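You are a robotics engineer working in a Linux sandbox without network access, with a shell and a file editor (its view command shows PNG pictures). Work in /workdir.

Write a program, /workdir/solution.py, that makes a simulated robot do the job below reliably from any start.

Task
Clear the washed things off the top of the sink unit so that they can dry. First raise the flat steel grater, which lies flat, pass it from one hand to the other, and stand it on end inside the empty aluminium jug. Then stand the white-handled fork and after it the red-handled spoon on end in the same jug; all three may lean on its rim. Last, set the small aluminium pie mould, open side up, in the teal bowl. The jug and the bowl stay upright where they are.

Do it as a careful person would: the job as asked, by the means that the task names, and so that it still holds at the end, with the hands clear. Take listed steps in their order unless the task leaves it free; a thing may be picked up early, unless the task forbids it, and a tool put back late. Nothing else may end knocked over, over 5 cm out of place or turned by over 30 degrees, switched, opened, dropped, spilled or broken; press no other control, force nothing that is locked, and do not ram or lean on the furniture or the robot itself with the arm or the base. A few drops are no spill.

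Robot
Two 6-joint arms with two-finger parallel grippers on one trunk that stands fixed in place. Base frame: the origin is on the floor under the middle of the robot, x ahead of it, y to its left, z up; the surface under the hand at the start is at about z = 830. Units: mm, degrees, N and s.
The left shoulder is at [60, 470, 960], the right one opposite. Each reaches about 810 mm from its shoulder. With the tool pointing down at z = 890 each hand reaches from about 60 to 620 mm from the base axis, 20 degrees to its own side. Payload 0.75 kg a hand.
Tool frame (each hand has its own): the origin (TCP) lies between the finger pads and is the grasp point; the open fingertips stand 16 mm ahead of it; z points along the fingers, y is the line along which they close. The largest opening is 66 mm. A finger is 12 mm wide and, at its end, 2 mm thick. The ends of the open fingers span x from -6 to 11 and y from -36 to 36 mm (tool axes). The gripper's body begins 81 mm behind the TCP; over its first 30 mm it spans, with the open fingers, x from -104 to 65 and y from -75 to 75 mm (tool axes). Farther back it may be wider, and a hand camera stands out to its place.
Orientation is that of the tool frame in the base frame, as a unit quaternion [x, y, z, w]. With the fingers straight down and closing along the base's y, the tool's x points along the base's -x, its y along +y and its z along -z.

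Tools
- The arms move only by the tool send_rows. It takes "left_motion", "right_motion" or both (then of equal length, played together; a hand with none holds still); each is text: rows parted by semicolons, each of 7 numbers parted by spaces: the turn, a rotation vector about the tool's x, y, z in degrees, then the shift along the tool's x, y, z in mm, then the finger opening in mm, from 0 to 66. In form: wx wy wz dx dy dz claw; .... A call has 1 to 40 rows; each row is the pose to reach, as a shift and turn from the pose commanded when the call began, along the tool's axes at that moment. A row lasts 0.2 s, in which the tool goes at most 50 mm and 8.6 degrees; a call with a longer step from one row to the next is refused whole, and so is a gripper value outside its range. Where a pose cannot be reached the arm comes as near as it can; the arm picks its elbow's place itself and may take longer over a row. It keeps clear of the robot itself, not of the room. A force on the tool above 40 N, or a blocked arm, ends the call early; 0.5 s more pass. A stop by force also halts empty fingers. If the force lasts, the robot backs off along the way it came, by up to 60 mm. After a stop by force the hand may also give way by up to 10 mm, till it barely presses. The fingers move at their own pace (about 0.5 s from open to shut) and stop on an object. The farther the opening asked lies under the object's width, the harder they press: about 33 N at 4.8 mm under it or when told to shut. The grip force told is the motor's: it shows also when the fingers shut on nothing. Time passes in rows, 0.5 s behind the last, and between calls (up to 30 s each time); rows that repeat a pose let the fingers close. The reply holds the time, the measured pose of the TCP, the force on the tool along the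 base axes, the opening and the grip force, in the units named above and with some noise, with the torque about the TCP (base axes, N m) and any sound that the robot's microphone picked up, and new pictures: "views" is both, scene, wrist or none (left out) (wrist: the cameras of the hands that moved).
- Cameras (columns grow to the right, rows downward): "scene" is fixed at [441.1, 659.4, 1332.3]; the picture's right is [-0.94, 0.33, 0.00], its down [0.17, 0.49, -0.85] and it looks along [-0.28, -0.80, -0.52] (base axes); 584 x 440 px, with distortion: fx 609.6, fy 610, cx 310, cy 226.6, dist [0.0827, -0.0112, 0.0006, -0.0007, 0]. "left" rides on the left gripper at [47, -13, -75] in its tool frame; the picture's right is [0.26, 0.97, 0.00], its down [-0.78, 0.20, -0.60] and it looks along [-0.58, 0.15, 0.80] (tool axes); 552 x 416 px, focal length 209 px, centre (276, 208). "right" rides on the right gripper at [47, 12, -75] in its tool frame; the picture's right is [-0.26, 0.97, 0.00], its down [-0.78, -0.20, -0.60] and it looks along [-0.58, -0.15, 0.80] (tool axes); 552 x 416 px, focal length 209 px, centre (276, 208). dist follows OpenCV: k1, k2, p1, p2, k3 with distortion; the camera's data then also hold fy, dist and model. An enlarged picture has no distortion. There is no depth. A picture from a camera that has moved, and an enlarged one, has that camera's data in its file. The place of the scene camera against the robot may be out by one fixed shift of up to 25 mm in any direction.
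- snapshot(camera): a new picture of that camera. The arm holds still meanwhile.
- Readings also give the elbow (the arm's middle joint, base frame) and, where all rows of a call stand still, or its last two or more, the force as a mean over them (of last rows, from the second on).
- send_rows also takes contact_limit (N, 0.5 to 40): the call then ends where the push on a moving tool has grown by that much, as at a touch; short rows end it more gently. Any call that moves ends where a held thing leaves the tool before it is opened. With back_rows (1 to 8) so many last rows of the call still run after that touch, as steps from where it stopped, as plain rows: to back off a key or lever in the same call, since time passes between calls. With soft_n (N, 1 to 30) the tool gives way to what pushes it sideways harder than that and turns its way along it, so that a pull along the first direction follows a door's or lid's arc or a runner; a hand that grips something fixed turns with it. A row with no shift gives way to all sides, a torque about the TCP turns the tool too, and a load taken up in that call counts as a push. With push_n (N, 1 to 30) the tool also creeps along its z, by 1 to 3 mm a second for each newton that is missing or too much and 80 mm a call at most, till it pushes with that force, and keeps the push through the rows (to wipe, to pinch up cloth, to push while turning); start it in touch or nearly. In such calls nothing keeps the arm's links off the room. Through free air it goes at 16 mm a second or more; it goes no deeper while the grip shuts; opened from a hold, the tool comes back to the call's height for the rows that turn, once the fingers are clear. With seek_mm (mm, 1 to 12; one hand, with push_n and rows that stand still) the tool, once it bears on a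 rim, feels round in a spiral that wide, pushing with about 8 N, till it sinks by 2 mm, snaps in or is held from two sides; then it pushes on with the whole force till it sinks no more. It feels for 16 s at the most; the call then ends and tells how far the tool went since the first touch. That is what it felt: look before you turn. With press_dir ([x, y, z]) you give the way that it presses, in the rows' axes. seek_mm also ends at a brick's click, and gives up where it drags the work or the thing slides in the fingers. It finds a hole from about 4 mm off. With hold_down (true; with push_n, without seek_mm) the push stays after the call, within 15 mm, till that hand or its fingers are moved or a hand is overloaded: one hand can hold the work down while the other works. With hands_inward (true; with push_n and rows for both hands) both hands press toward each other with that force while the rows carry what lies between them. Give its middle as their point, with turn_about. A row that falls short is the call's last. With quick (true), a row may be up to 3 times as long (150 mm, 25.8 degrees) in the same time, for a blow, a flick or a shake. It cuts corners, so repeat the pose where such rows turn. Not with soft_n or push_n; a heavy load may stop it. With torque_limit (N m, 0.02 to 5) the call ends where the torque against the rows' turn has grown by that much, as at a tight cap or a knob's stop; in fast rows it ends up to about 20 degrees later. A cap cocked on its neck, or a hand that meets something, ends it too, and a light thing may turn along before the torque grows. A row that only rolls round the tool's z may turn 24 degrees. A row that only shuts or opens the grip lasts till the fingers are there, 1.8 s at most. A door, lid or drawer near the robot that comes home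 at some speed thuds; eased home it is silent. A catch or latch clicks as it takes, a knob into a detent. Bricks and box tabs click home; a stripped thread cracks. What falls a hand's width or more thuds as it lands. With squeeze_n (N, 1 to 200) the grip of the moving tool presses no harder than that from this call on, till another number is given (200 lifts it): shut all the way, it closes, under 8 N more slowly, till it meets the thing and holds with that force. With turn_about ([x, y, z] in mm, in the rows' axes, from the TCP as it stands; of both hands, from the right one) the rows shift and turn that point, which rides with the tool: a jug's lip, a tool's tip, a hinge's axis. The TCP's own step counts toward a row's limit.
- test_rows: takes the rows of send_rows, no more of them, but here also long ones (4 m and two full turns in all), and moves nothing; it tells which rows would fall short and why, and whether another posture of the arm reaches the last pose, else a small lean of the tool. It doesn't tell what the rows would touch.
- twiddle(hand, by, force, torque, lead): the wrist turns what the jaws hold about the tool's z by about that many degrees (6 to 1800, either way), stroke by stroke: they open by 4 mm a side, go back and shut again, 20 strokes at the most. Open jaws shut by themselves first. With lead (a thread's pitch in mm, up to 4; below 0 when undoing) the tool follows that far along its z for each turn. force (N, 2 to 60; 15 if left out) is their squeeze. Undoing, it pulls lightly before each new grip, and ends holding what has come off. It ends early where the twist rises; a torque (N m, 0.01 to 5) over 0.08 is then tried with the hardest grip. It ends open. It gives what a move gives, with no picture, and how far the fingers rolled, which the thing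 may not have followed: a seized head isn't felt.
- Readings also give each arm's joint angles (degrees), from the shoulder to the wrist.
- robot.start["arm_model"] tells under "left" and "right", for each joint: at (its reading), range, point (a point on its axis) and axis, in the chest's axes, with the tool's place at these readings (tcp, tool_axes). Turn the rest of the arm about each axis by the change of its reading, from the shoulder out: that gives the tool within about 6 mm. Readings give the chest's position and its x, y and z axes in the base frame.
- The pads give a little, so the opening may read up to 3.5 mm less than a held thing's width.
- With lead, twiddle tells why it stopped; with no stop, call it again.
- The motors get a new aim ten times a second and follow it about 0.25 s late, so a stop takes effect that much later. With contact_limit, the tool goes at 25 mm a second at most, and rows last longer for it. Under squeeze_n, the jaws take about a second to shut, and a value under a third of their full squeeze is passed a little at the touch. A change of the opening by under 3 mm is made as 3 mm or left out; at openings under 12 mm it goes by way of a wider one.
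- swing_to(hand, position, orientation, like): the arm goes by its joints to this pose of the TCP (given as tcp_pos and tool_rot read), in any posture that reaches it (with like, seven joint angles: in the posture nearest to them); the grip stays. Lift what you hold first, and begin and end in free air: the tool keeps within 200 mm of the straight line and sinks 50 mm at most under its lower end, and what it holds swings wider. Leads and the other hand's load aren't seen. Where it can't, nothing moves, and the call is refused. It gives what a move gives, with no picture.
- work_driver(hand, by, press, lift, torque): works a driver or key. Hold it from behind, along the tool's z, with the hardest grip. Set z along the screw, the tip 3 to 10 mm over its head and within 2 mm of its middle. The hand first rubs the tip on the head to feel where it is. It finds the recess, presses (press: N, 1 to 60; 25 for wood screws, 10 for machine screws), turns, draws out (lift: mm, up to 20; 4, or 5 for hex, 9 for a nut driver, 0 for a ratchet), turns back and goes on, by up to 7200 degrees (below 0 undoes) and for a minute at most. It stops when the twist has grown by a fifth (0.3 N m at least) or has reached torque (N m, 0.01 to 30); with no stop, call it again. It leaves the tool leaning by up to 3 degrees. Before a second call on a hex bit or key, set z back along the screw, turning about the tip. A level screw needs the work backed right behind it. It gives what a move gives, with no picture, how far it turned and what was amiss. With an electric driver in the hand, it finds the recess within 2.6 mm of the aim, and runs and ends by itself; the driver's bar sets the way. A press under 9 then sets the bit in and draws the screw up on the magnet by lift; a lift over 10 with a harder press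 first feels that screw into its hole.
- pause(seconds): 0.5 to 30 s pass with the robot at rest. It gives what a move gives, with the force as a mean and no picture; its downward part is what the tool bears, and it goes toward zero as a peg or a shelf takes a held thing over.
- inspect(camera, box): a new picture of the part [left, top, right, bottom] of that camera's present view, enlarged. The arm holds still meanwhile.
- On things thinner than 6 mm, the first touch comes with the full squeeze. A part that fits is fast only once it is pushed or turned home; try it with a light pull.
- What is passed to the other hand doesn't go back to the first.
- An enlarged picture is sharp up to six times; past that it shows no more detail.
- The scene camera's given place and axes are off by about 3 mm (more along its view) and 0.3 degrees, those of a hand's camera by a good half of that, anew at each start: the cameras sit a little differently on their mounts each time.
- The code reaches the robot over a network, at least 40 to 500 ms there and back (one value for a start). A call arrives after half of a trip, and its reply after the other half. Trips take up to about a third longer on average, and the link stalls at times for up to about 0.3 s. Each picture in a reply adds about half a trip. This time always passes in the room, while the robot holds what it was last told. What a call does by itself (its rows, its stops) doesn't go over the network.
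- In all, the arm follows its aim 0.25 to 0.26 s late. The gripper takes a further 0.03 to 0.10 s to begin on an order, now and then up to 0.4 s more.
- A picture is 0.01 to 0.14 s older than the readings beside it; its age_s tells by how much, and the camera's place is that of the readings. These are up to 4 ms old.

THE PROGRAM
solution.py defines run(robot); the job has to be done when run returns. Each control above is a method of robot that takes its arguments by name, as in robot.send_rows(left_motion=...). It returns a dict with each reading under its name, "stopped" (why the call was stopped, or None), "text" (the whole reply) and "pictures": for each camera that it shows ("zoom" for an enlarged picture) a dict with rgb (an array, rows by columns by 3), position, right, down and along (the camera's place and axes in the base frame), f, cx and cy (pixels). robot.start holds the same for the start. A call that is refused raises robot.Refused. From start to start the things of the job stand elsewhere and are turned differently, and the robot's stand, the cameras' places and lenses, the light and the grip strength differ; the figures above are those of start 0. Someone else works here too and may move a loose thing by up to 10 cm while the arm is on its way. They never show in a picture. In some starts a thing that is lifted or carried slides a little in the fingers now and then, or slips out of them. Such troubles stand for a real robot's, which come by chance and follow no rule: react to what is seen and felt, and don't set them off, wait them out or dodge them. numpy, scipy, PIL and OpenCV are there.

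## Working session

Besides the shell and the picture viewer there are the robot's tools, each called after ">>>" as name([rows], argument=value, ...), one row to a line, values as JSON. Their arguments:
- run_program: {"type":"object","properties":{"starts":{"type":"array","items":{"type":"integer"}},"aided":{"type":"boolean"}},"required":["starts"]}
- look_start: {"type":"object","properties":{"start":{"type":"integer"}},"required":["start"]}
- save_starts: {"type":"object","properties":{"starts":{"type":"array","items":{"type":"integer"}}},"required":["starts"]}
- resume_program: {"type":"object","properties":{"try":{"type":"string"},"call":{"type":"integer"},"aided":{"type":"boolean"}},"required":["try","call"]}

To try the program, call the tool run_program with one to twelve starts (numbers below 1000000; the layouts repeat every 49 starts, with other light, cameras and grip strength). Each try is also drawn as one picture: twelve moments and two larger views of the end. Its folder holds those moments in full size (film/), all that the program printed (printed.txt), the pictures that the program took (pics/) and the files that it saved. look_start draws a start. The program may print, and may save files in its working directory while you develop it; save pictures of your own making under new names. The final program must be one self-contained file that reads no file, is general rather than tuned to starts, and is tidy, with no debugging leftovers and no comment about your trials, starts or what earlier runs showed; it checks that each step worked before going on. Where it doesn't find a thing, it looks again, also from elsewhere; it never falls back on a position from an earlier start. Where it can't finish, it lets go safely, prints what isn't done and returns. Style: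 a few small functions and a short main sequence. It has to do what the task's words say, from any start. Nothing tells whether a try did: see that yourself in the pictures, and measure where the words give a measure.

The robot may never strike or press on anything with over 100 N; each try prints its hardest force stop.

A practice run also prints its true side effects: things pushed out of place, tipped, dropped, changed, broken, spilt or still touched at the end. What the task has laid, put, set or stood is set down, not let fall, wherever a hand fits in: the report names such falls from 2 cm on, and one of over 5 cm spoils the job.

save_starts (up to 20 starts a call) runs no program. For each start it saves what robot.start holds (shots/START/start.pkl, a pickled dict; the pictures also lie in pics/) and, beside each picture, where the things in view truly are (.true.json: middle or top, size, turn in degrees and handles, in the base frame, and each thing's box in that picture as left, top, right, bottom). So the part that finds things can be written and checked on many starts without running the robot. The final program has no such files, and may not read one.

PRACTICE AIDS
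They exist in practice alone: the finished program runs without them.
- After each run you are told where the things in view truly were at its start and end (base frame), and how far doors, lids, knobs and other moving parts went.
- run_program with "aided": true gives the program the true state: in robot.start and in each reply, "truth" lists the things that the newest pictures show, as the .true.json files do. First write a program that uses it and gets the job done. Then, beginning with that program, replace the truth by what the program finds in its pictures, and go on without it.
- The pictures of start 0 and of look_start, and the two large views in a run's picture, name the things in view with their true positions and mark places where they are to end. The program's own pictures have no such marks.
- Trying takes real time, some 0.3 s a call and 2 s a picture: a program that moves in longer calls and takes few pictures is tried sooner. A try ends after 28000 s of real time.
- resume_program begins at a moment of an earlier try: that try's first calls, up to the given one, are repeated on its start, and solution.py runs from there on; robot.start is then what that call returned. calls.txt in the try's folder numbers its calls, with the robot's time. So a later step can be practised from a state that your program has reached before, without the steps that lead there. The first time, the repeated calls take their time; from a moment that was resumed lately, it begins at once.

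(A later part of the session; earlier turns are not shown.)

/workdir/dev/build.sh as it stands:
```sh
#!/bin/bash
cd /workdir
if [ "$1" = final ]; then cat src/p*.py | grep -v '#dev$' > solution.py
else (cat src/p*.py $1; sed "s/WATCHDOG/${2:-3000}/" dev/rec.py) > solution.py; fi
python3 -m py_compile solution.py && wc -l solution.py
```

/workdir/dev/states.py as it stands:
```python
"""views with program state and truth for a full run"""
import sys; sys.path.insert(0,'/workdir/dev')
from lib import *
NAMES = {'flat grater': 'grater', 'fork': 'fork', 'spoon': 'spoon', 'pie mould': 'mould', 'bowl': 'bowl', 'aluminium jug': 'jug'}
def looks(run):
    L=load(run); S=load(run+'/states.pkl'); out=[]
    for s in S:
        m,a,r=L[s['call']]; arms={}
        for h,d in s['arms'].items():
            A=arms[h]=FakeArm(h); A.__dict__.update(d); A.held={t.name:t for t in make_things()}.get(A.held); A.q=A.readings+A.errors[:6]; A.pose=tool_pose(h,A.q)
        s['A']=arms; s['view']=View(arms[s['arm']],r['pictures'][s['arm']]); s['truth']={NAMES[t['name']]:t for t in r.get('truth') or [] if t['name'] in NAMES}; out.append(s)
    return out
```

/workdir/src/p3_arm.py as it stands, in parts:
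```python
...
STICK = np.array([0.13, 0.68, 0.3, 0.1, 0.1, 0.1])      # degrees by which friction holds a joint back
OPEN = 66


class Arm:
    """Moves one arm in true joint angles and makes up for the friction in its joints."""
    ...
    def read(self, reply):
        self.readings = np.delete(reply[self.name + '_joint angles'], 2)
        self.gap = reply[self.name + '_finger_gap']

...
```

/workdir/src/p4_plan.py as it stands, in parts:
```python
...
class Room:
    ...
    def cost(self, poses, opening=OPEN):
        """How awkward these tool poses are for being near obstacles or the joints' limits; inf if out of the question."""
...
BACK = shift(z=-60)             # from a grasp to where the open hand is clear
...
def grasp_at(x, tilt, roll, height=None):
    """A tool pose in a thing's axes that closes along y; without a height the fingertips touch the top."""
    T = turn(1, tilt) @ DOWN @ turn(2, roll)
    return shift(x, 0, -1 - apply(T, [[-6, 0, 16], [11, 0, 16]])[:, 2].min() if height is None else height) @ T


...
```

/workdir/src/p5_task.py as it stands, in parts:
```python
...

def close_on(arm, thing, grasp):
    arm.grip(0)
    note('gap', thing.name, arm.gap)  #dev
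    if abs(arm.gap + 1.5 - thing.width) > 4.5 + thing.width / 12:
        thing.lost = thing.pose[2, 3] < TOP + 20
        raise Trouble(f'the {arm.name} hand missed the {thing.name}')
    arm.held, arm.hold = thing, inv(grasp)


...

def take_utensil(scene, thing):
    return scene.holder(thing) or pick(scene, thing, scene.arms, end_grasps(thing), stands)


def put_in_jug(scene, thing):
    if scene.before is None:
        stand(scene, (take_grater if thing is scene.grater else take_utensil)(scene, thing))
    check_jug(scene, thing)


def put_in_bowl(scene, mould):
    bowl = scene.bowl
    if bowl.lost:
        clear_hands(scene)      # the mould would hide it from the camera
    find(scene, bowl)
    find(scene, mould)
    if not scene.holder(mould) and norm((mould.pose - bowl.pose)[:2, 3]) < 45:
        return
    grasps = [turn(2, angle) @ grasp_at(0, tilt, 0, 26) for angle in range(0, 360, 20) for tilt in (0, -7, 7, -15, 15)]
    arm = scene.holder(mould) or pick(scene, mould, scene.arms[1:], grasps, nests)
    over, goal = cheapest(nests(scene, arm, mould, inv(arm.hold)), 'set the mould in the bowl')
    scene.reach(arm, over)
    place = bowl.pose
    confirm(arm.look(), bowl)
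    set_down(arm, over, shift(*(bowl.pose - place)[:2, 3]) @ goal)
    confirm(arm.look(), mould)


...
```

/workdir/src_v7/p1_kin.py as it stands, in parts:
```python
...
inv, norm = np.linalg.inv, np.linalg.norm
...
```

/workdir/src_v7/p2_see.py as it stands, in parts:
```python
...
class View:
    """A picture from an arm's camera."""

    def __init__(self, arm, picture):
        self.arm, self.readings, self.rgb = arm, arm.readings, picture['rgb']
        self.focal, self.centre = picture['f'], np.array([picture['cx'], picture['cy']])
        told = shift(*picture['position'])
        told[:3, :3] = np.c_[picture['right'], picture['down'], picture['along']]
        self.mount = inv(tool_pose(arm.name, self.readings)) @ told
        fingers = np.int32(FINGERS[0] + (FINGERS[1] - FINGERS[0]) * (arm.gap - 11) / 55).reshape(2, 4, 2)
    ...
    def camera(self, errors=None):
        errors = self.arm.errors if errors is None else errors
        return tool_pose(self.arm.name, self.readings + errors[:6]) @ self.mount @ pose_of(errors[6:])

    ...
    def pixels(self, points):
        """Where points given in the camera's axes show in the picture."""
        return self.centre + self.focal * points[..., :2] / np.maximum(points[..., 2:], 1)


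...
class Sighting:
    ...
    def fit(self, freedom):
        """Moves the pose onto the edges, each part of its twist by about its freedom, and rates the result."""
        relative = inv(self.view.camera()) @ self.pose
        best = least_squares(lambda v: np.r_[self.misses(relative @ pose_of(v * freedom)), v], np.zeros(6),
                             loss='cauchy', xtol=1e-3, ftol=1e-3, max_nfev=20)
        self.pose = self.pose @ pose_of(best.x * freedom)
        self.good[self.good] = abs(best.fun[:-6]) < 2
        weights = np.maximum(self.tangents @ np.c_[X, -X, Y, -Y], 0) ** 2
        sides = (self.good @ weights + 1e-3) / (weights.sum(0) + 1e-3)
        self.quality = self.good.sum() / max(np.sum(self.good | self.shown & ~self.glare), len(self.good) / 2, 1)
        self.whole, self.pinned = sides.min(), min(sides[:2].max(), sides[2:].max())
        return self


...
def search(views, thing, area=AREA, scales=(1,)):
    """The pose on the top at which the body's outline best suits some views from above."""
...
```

```bash
cd /workdir; dev/build.sh; timeout 300 python3 dev/t_bowl.py runs/018_*; grep -A32 "take the mould" runs/018_start29/log.txt | grep -v "true \(jug\|grater\|fork\|spoon\)" | cut -c1-150; head -8 runs/018_start29/log.txt | cut -c1-170; grep -h "confirm mould" runs/018_*/log.txt | awk '{print $5,$6}' | paste - - - 
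```

```text
1133 solution.py
018_start15  tilt  -0 rel 10 gap 57.3 mtilt 1 err [1.0, 2.7, -1.0]     last  -2 [0.5, 0.2, 1.7]      down  0.0mm   0deg end  0.0mm   0deg
018_start17  tilt  -0 rel 10 gap 58.2 mtilt 1 err [5.4, 1.4, -0.3]     last  -2 [0.5, -1.1, -0.1]    down  0.0mm   0deg end  0.0mm   0deg
018_start2   tilt  -0 rel  6 gap 58.1 mtilt 1 err [0.2, 4.4, -0.7]     last  -2 [1.1, 0.1, 1.0]      down  0.0mm   0deg end  0.0mm   0deg
018_start21  tilt  -0 rel 44 gap 50.4 mtilt 2 err [-5.9, -1.2, -2.7]   last  -2 [-0.3, 0.5, -0.0]    down  0.0mm   0deg end  0.0mm   0deg
018_start23  tilt  -0 rel  4 gap 58.9 mtilt 1 err [0.5, -0.5, -0.0]    last  -2 [1.4, 0.1, 0.9]      down  0.0mm   0deg end  0.0mm   0deg
018_start29  tilt   7 rel 42 gap 50.5 mtilt 13 err [-9.5, -3.9, 1.8]    last  -2 [1.5, 0.5, 0.4]      down  9.2mm   0deg end  9.2mm   0deg
018_start35  tilt  -0 rel 45 gap 49.6 mtilt 7 err [-6.9, 0.6, -3.8]    last  -2 [-0.1, -0.3, 0.2]    down  0.0mm   0deg end  0.0mm   0deg
018_start38  tilt  -0 rel  5 gap 58.2 mtilt 1 err [-3.7, 1.7, -1.5]    last  -2 [0.0, -1.1, 0.2]     down  0.0mm   0deg end  0.0mm   0deg
018_start5   tilt  -0 rel 43 gap 50.5 mtilt 3 err [-9.7, -1.6, -1.9]   last  -2 [0.6, -0.7, 0.5]     down  0.0mm   0deg end  0.0mm   0deg
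018_start53  tilt  -0 rel 14 gap 50.0 mtilt 8 err [-8.1, -1.7, -4.8]   last  -2 [0.8, -0.1, 0.0]     down  0.0mm   0deg end  0.0mm   0deg
[28 t127] cheapest take the mould 7.0
[28 t127] pick right [-0.0, -173.0, -0.0, 0.0, 0.0, 26.0] [0.0, 0.0, 0.0, 0.0, 0.0, 0.0]
[30 t134] confirm mould 9.4 9.7 [-1.3, 1.2, 1.7]
[30 t134]   true mould age 0 [360.0, -247.0, 842.0] yaw 48.0 tilt 0 z [830.0, 853.0] est-true [0.0, -5.5, 0.0]
[32 t138] confirm mould 9.2 9.3 [-0.4, 0.1, 1.2]
[32 t138]   true mould age 0 [360.0, -247.0, 842.0] yaw 48.0 tilt 0 z [830.0, 853.0] est-true [-1.3, -4.3, 0.0]
[35 t145] gap mould 50.5
[37 t148]   true mould age 0 [368.0, -247.0, 886.0] yaw 62.0 tilt 13 z [866.0, 907.0] est-true [-9.5, -3.9, 1.8]
[37 t148] cheapest set the mould in the bowl 7.0
[40 t156] confirm bowl 9.0 8.4 [0.1, 1.9, 0.1]
[40 t156]   true bowl age 0 [373.0, -495.0, 855.0] yaw 88.0 tilt 0 z [830.0, 881.0] est-true [-6.3, -5.9, 0.0]
[41 t159] step 30 [1.0, 0.7, 1.3]
[42 t161] step 18 [0.2, 0.8, 0.6]
[43 t162] step 10 [-0.2, -1.5, -0.1]
[44 t164] step 4 [-1.2, -0.9, 2.2]
[45 t166] step -2 [1.5, 0.5, 0.4]
[47 t167]   true mould age 0 [378.0, -486.0, 846.0] yaw 122.0 tilt 2 z [833.0, 860.0] est-true [-9.3, -12.5, -1.6]
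[51 t176] confirm mould 3.6 3.5 [1.9, 0.3, -2.6]
[51 t176]   true mould age 0 [378.0, -486.0, 846.0] yaw 122.0 tilt 0 z [834.0, 857.0] est-true [-9.3, -12.5, -1.6]
[51 t176] TROUBLE the mould is not where it should be
[53 t176]   true bowl age 0 [379.0, -488.0, 855.0] yaw 88.0 tilt 0 z [830.0, 881.0] est-true [-12.2, -11.0, 0.0]
[53 t176]   true mould age 0 [378.0, -486.0, 846.0] yaw 122.0 tilt 0 z [834.0, 857.0] est-true [-9.3, -12.5, -1.6]
[53 t176] cheapest look round 1.5
[55 t181] find mould [373.8, -492.5] [10.0, 10.0]
[55 t181] cheapest look round 3.4
[57 t189] find mould [373.8, -492.5] [10.0, 10.0] [10.0, 10.0]
[57 t189]   true mould age 0 [378.0, -486.0, 846.0] yaw 122.0 tilt 0 z [834.0, 857.0] est-true [-4.0, -5.4, -4.0]
[27 t95] errors [0.9, 0.0, -0.3, -1.2, -1.4, 5.8, 0.1, 0.1, 0.0, -0.1, -1.2, -1.4] [-0.9, -0.2, 0.1, 0.2, 1.4, 0.2, 0.1, 0.1, 0.1, 0.3, -0.5, 0.9]
[27 t95]   ? board [346.2, -263.5, 830.0]
[27 t95]   true jug age 1 [350.0, -42.0, 888.0] yaw -100.0 tilt 0 z [830.0, 945.0] est-true [0.0, -3.4, 0.0]
[27 t95]   true bowl age 0 [373.0, -495.0, 855.0] yaw 88.0 tilt 0 z [830.0, 881.0] est-true [-6.3, -5.9, 0.0]
[27 t95]   true grater age 0 [468.0, 80.0, 835.0] yaw -90.0 tilt 90 z [830.0, 840.0] est-true [3.6, -4.3, -1.0]
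[27 t95]   true fork age 0 [412.0, 175.0, 833.0] yaw -159.0 tilt 0 z [830.0, 837.0] est-true [3.6, -3.9, 1.0]
[27 t95]   true spoon age 0 [386.0, -170.0, 834.0] yaw 0.0 tilt 0 z [830.0, 837.0] est-true [-1.3, -4.9, 0.0]
[27 t95]   true mould age 0 [360.0, -247.0, 842.0] yaw 48.0 tilt 0 z [830.0, 853.0] est-true [0.0, -5.5, 0.0]
9.7 10.0	9.4 9.9	10.0 10.0
9.7 10.0	9.7 10.0	9.4 9.8
9.7 10.0	9.4 9.9	10.0 10.0
10.0 10.0	9.4 9.9	10.0 10.0
10.0 10.0	9.4 9.9	10.0 10.0
9.4 9.7	9.2 9.3	3.6 3.5
9.4 10.0	10.0 10.0	10.0 10.0
9.2 9.3	9.7 10.0	10.0 10.0
8.9 8.9	8.9 8.9	10.0 10.0
9.4 9.5	9.4 9.9	10.0 10.0
```

```bash
cd /workdir; python3 - <<'E'
import glob,re
for d in sorted(glob.glob('runs/01[3-7]_*')):
    L=open(d+'/log.txt').read().splitlines(); out=[]
    for i,l in enumerate(L):
        def f(l):
            m=re.search(r'true grater.*tilt (\d+).*est-true \[(.*)\]',l)
            return 't%s(%s)'%(m.group(1),','.join('%.0f'%float(x) for x in m.group(2).split(','))) if m else '?'
        if 'pick left' in l and 'take the grater' in L[i-1]: out.append('x%s'%l.split('[')[2].split(',')[3].strip()[:-2])
        if 'take the grater over' in l: out.append('meet '+f(L[i+1]))
        if '] gap grater' in l: out.append('g%s %s'%(l.split()[-1],f(L[i+1])))
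        if 'TROUBLE' in l: out.append('!'+' '.join(l.split('TROUBLE')[1].split()[1:4]))
        if 'stand the grater' in l: out.append('hang '+next((f(x) for x in L[i:i+6] if 'true grater' in x),'?'))
    print(d[5:].replace('start',''),' '.join(out)[:200])
E
```

```text
013_10 x-48 g47.1 t89(-2,5,1) meet t2(-1,6,-6) g44.0 t2(-3,6,-8) hang t8(-0,5,-7)
013_12 x-15 g46.9 t89(-13,2,0) meet t1(-5,-2,9) g45.5 t1(-6,-3,8) hang t9(-2,-2,6) !right arm was
013_13 x5 g47.0 t90(0,1,-0) meet t0(4,-1,3) g46.8 t1(2,-3,3) hang t10(3,1,4)
013_14 x5 g46.9 t89(5,2,2) meet t1(1,5,1) g43.9 t1(-0,4,3) hang t8(5,-4,2) !right hand missed !spoon is not
013_16 x-35 g47.0 t89(-2,6,1) meet t1(6,4,8) g45.4 t1(4,2,8) hang t10(7,3,9)
013_6 x-15 g46.9 t89(7,5,2) meet t1(7,6,2) g45.0 t1(6,4,1) hang t10(8,4,1) !spoon slipped out !spoon caught on !spoon caught on
013_7 x-15 g46.9 t89(3,8,-1) meet t1(3,6,-2) g45.1 t1(2,5,-4) hang t10(4,7,-3)
013_9 x-15 g47.0 t89(-0,-1,2) meet t1(7,0,7) g44.9 t2(6,-2,6) hang t10(10,-2,7)
014_0 x-48 g46.8 t89(-6,2,0) meet t1(-8,2,2) g45.0 t1(-8,0,3) hang t13(-6,-0,4)
014_1 x5 g47.0 t89(7,-0,2) meet t1(3,-0,-5) g47.0 t1(3,-2,-6) hang t14(-1,1,-7)
014_11 x-15 g46.8 t89(-4,3,1) meet t0(-2,1,4) g45.3 t0(-2,0,5) hang t8(-3,2,6) !fork slipped out
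014_17 x5 g47.1 t89(6,4,-1) meet t1(4,2,-1) g45.2 t1(5,0,-0) hang t8(4,3,1) !spoon slipped out
014_20 x5 g46.9 t90(-1,2,-2) meet t1(-3,-1,-4) g46.8 t1(-2,-3,-5) hang t13(-6,4,-5) !mould is not
014_3 x-15 g47.0 ? !grater slipped out x-35 g47.0 t89(-3,4,3) meet t3(4,6,7) g44.0 t3(4,5,6) hang t6(4,3,5) !fork is not !bowl is not !bowl is nowhere !bowl is nowhere !mould slipped out !mould is not !moul
014_30 x-48 g46.8 t88(2,1,7) meet t1(1,4,-4) g44.2 t1(-0,3,-6) hang t13(-0,-0,-6)
014_34 x-15 g46.9 t90(-1,-2,-1) meet t0(-3,-4,-3) g46.8 t0(-4,-5,-5) hang t14(-6,-1,-3) !spoon is not !spoon is not
014_4 x-15 g46.9 t89(4,0,1) meet t0(4,-2,1) g46.4 t0(3,-4,-1) hang t13(4,-2,-2) !fork is not
014_5 x-48 g47.0 t89(4,-4,2) meet t0(4,-1,3) g44.5 t0(3,-2,3) hang t12(6,-3,5) !spoon is not !mould is not
014_6 x-15 g46.9 t89(6,5,0) meet t1(6,5,-3) g45.4 t1(6,3,-4) hang t6(1,4,-2)
014_8 x-15 g46.9 t89(1,-2,1) meet t1(1,-2,-1) g45.8 t1(0,-3,-2) hang t14(-2,0,-2)
015_11 x-15 g47.1 t89(-2,3,1) meet t3(-1,2,0) g44.7 t2(-3,2,0) hang t10(0,3,1) !spoon is not !spoon has turned
015_15 x-15 g46.9 t89(-6,3,2) meet t5(0,8,8) g43.0 t4(1,7,8) hang t8(8,4,7)
015_17 x5 !grater is not x-15 g47.3 t89(5,3,-0) meet t1(2,2,-2) g45.8 t2(3,-0,-1) hang t12(4,4,-0) !fork slipped out !spoon is not !mould is not
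015_18 x-35 g47.4 t89(9,3,4) meet t3(7,8,-4) g43.8 t2(8,7,-5) hang t10(13,2,-5)
015_19 x-35 g46.9 t89(-3,2,0) meet t1(-2,1,-2) g45.0 t0(-3,1,-2) hang t13(-1,-1,-1) !right arm was !spoon has turned
015_21 x-15 g47.0 t89(2,-1,-1) meet t1(-0,-3,-3) g46.9 t1(-2,-4,-4) hang t14(-1,0,-2)
015_22 x-48 g46.8 t89(6,-4,0) meet t1(6,-6,0) g45.5 t1(6,-7,-2) hang t12(3,-5,-1)
015_23 x-35 g46.9 t89(4,-1,3) meet t3(5,3,3) g43.5 t3(4,2,4) hang t9(8,-1,4) !fork has turned !spoon slipped out !right hand missed !spoon is not
015_24 x-15 g46.9 t89(-4,-1,-1) meet t2(-6,0,-4) g46.7 t2(-5,-2,-4) hang t13(-6,2,-4)
015_25 x-35 g47.0 t89(-11,-0,-0) meet t5(-2,2,5) g43.8 t4(-2,-0,4) hang t9(1,-1,3)
015_26 x-15 g47.0 t89(8,1,-2) meet t1(7,-0,-3) g45.6 t0(5,-1,-5) hang t13(6,3,-2)
015_3 x-15 g47.0 t89(3,5,5) meet t0(4,7,0) g44.6 t0(4,6,-1) hang t12(6,3,-1)
016_2 x-35 g46.9 t89(-8,3,-1) meet t2(0,-0,6) g46.8 t1(-3,-0,4) hang t13(-1,3,4)
016_27 x-15 g46.9 t89(-0,-6,-0) meet t0(1,-7,5) g45.6 t0(-0,-8,6) hang t11(-2,-6,6)
016_28 x-15 g46.9 t89(6,-3,0) meet t1(4,-3,-5) g45.6 t1(3,-4,-6) hang t14(5,-2,-7) !left hand missed
016_29 x-15 g47.0 t89(3,-4,-1) meet t1(3,-5,-2) g45.1 t0(1,-4,-3) hang t13(2,-3,-2) !spoon has turned
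016_31 x-15 g47.1 t89(-0,3,-0) meet t2(1,-0,-1) g46.2 t1(-1,-0,-2) hang t12(1,2,-2)
016_32 x-48 g47.0 t89(4,-2,7) meet t5(7,4,-3) g43.2 t5(7,3,-4) hang t8(7,-1,-5)
016_33 x-35 g47.0 t89(5,-1,-1) meet t1(2,-2,1) g45.5 t1(1,-2,0) hang t9(-1,-2,2)
016_35 x5 g46.9 t89(4,2,3) meet t0(2,1,-1) g44.9 t0(-0,0,-2) hang t12(3,-1,-2)
016_36 x-48 g46.8 t89(-2,5,-3) meet t0(-3,2,-3) g45.6 t0(-5,0,-5) hang t13(-2,5,-4)
016_37 x-15 g46.9 t89(-10,4,-1) meet t2(-1,2,8) g46.9 t1(-2,2,7) hang t13(0,4,8)
016_38 x-35 g46.9 t89(-2,5,-0) meet t1(-5,1,-4) g46.7 t1(-6,-0,-5) hang t13(-7,4,-5)
017_30 x-48 g47.0 t90(0,1,4) meet t1(-2,2,-4) g45.1 t1(-2,1,-4) hang t12(-2,-2,-6)
017_34 x-15 g46.9 t90(0,-2,-1) meet t0(-3,-4,-4) g46.8 t0(-4,-6,-6) hang t13(-7,-0,-4)
017_38 x-35 g46.9 ? !grater slipped out x5 g46.9 t89(-2,5,4) meet t0(-4,10,2) g43.7 t0(-4,9,2) hang t13(5,3,1) !mould is not !is no room !is no room !is no room !is no room !is no room !is no room !is no roo
017_49 x-48 g46.8 t89(-5,2,-1) meet t0(-6,1,1) g44.6 t0(-8,2,2) hang t13(-6,0,0)
017_5 x-48 g47.0 t89(4,-3,1) meet t0(5,-2,4) g44.8 t1(3,-4,5) hang t13(5,-3,7)
017_53 x5 g46.8 t89(8,-2,0) meet t1(4,-3,-1) g46.8 t1(5,-5,0) hang t12(2,-3,-2)
017_58 x-15 g46.8 t89(-5,-0,-2) meet t1(7,-1,11) g45.1 t1(6,-2,10) hang t3(1,-2,13) !spoon slipped out !mould is not !mould is not
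017_69 x-15 g47.1 t90(-3,2,-1) meet t1(-3,1,-2) g45.8 t2(-3,-0,-4) hang t12(-1,3,-4)
017_8 x-15 g46.9 t89(2,-2,-1) meet t1(0,-4,-3) g45.8 t1(-1,-4,-4) hang t13(-3,-1,-2)
```

```bash
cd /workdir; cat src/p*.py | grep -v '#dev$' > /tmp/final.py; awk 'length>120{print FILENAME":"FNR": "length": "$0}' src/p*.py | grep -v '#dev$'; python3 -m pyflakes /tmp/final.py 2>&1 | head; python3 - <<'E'
import ast,re
s=open('/tmp/final.py').read(); t=ast.parse(s)
names=[n.name for n in ast.walk(t) if isinstance(n,(ast.FunctionDef,ast.ClassDef))]+[x.id for n in t.body if isinstance(n,ast.Assign) for tg in n.targets for x in ast.walk(tg) if isinstance(x,ast.Name)]
print([n for n in names if len(re.findall(r'\b'+n+r'\b',s))<2])
print(sorted(((n.end_lineno-n.lineno+1,n.name) for n in ast.walk(t) if isinstance(n,ast.FunctionDef)),reverse=True)[:10])
E
```

```text
src/p2_see.py:79: 127: FINGERS = np.array([[[0, 158, 280, 148, 188, 416, 0, 416], [281, 153, 552, 245, 552, 416, 298, 416]],       # their outlines in
src/p2_see.py:80: 126:                     [[0, 137, 224, 133, 76, 416, 0, 416], [331, 163, 552, 245, 552, 416, 374, 416]]])       # the left picture
src/p2_see.py:99: 126:             cv2.circle(self.free, np.int32(self.pixels(ball[:3])).tolist(), int(self.focal * ball[3] / norm(ball[:3])), 0, -1)
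src/p3_arm.py:93: 124:         steps = [(30, 14), (18, 10), (10, 4), (4, 3), (-2, 3), (-8, 3), (-14, 3)]       # heights and the shortfalls allowed
src/p4_plan.py:81: 122:         """How awkward these tool poses are for being near obstacles or the joints' limits; inf if out of the question."""
src/p4_plan.py:181: 123:     return [grasp_at(x, np.sign(x) * tilt, roll, height) for x in places for tilt in (-10, 5, 20, 35) for roll in (0, 180)]
src/p4_plan.py:197: 121:         options.append((oddness + crowding + room.cost([hanging, tool, tool @ BACK], thing.width + 14), (hanging, tool)))
src/p5_task.py:134: 123:     """Lets go and draws the hand back. Round the mould the fingers open only a little, or they would wedge in the bowl."""
src/p5_task.py:323: 121:     steps = [(put_in_jug, scene.grater), (put_in_jug, scene.fork), (put_in_jug, scene.spoon), (put_in_bowl, scene.mould)]
python3.13: No module named pyflakes
['run']
[(25, 'pick'), (24, 'route'), (22, 'search'), (22, 'find'), (22, 'calibrate'), (21, '__init__'), (19, 'attempt'), (18, 'survey'), (17, 'stand'), (17, 'send')]
```

```bash
cd /workdir; python3 - <<'E'
def sub(p,*pairs):
    s=open(p).read()
    for a,b in pairs:
        assert s.count(a)==1,(p,a); s=s.replace(a,b)
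    open(p,'w').write(s)
sub('src/p2_see.py',
('''FINGERS = np.array([[[0, 158, 280, 148, 188, 416, 0, 416], [281, 153, 552, 245, 552, 416, 298, 416]],       # their outlines in
                    [[0, 137, 224, 133, 76, 416, 0, 416], [331, 163, 552, 245, 552, 416, 374, 416]]])       # the left picture
''','''# The two fingers' outlines in the left hand's picture, at openings of 11 and of 66 mm.
FINGERS = np.array([[[0, 158, 280, 148, 188, 416, 0, 416], [281, 153, 552, 245, 552, 416, 298, 416]],
                    [[0, 137, 224, 133, 76, 416, 0, 416], [331, 163, 552, 245, 552, 416, 374, 416]]])
'''),
('''            cv2.circle(self.free, np.int32(self.pixels(ball[:3])).tolist(), int(self.focal * ball[3] / norm(ball[:3])), 0, -1)
''','''            radius = self.focal * ball[3] / norm(ball[:3])
            cv2.circle(self.free, np.int32(self.pixels(ball[:3])).tolist(), int(radius), 0, -1)
'''),
('''    """A picture from an arm's camera."""''','''    """A picture from an arm's camera; its mask free marks what the fingers and their load do not hide."""'''),
('''        """Moves the pose onto the edges, each part of its twist by about its freedom, and rates the result."""
''','''        """Moves the pose onto the edges, each part of its twist by about its freedom, and rates the result.

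        The rates are shares of the outline that were found: quality of all that shows, whole on the worst
        of its four sides, and pinned on the better side in the worse of the two directions.
        """
'''))
sub('src/p3_arm.py',
('''        steps = [(30, 14), (18, 10), (10, 4), (4, 3), (-2, 3), (-8, 3), (-14, 3)]       # heights and the shortfalls allowed
        for height, slack in steps if self.held.ends else steps[:-2]:       # the mould would tip if pushed
''','''        for height, slack in DESCENT if self.held.ends else DESCENT[:-2]:       # the mould would tip if pushed
'''),
('''OPEN = 66
''','''OPEN = 66
# The steps in which a load is lowered: the height over its goal, and the shortfall that counts as a touch.
DESCENT = [(30, 14), (18, 10), (10, 4), (4, 3), (-2, 3), (-8, 3), (-14, 3)]
'''))
sub('src/p4_plan.py',
('''"""How awkward these tool poses are for being near obstacles or the joints' limits; inf if out of the question."""''',
 '''"""How awkward these tool poses are for being near obstacles or the joints' limits; inf if impossible."""'''),
('''    return [grasp_at(x, np.sign(x) * tilt, roll, height) for x in places for tilt in (-10, 5, 20, 35) for roll in (0, 180)]
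''','''    return [grasp_at(x, np.sign(x) * tilt, roll, height)
            for x, tilt, roll in itertools.product(places, (-10, 5, 20, 35), (0, 180))]
'''),
('''        options.append((oddness + crowding + room.cost([hanging, tool, tool @ BACK], thing.width + 14), (hanging, tool)))
''','''        cost = oddness + crowding + room.cost([hanging, tool, tool @ BACK], thing.width + 14)
        options.append((cost, (hanging, tool)))
'''))
sub('src/p5_task.py',
('''"""Lets go and draws the hand back. Round the mould the fingers open only a little, or they would wedge in the bowl."""''',
 '''"""Lets go and draws the hand back. Round the mould the fingers open less, as the bowl has little room."""'''),
('''    steps = [(put_in_jug, scene.grater), (put_in_jug, scene.fork), (put_in_jug, scene.spoon), (put_in_bowl, scene.mould)]
''','''    steps = [(put_in_jug, scene.grater), (put_in_jug, scene.fork), (put_in_jug, scene.spoon),
             (put_in_bowl, scene.mould)]
'''),
('''def close_on(arm, thing, grasp):
''','''def close_on(arm, thing, grasp):
    """Shuts the fingers and makes sure that they stop at the thing's width."""
'''),
('''def put_in_jug(scene, thing):
''','''def put_in_jug(scene, thing):
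    """Takes a long thing, stands it in the jug and checks that it is there."""
'''),
('''def put_in_bowl(scene, mould):
''','''def put_in_bowl(scene, mould):
    """Takes the mould by its rim, sets it in the bowl and checks that it is there."""
'''),
('''def take_utensil(scene, thing):
''','''def take_utensil(scene, thing):
    """Gets the fork or the spoon into whichever hand suits it better."""
'''))
E
dev/build.sh; (OMP_NUM_THREADS=1 timeout 300 python3 dev/mock2.py 5 20 > /tmp/m1.txt 2>&1) & (SLIP=0.04 OMP_NUM_THREADS=1 timeout 300 python3 dev/mock2.py 7 9 > /tmp/m2.txt 2>&1) & wait; tail /tmp/m1.txt /tmp/m2.txt; rm -rf src_v8; cp -r src src_v8
```

```text
1147 solution.py
==> /tmp/m1.txt <==
All put away.
5 calls 120 21s
All put away.
20 calls 122 23s

==> /tmp/m2.txt <==
Trouble: the grater slipped out of the right hand
Trouble: the fork slipped out of the left hand
Trouble: the spoon slipped out of the right hand
Trouble: the mould slipped out of the right hand
All put away.
7 calls 137 29s
Trouble: the grater slipped out of the right hand
Trouble: the fork slipped out of the left hand
All put away.
9 calls 126 27s
```

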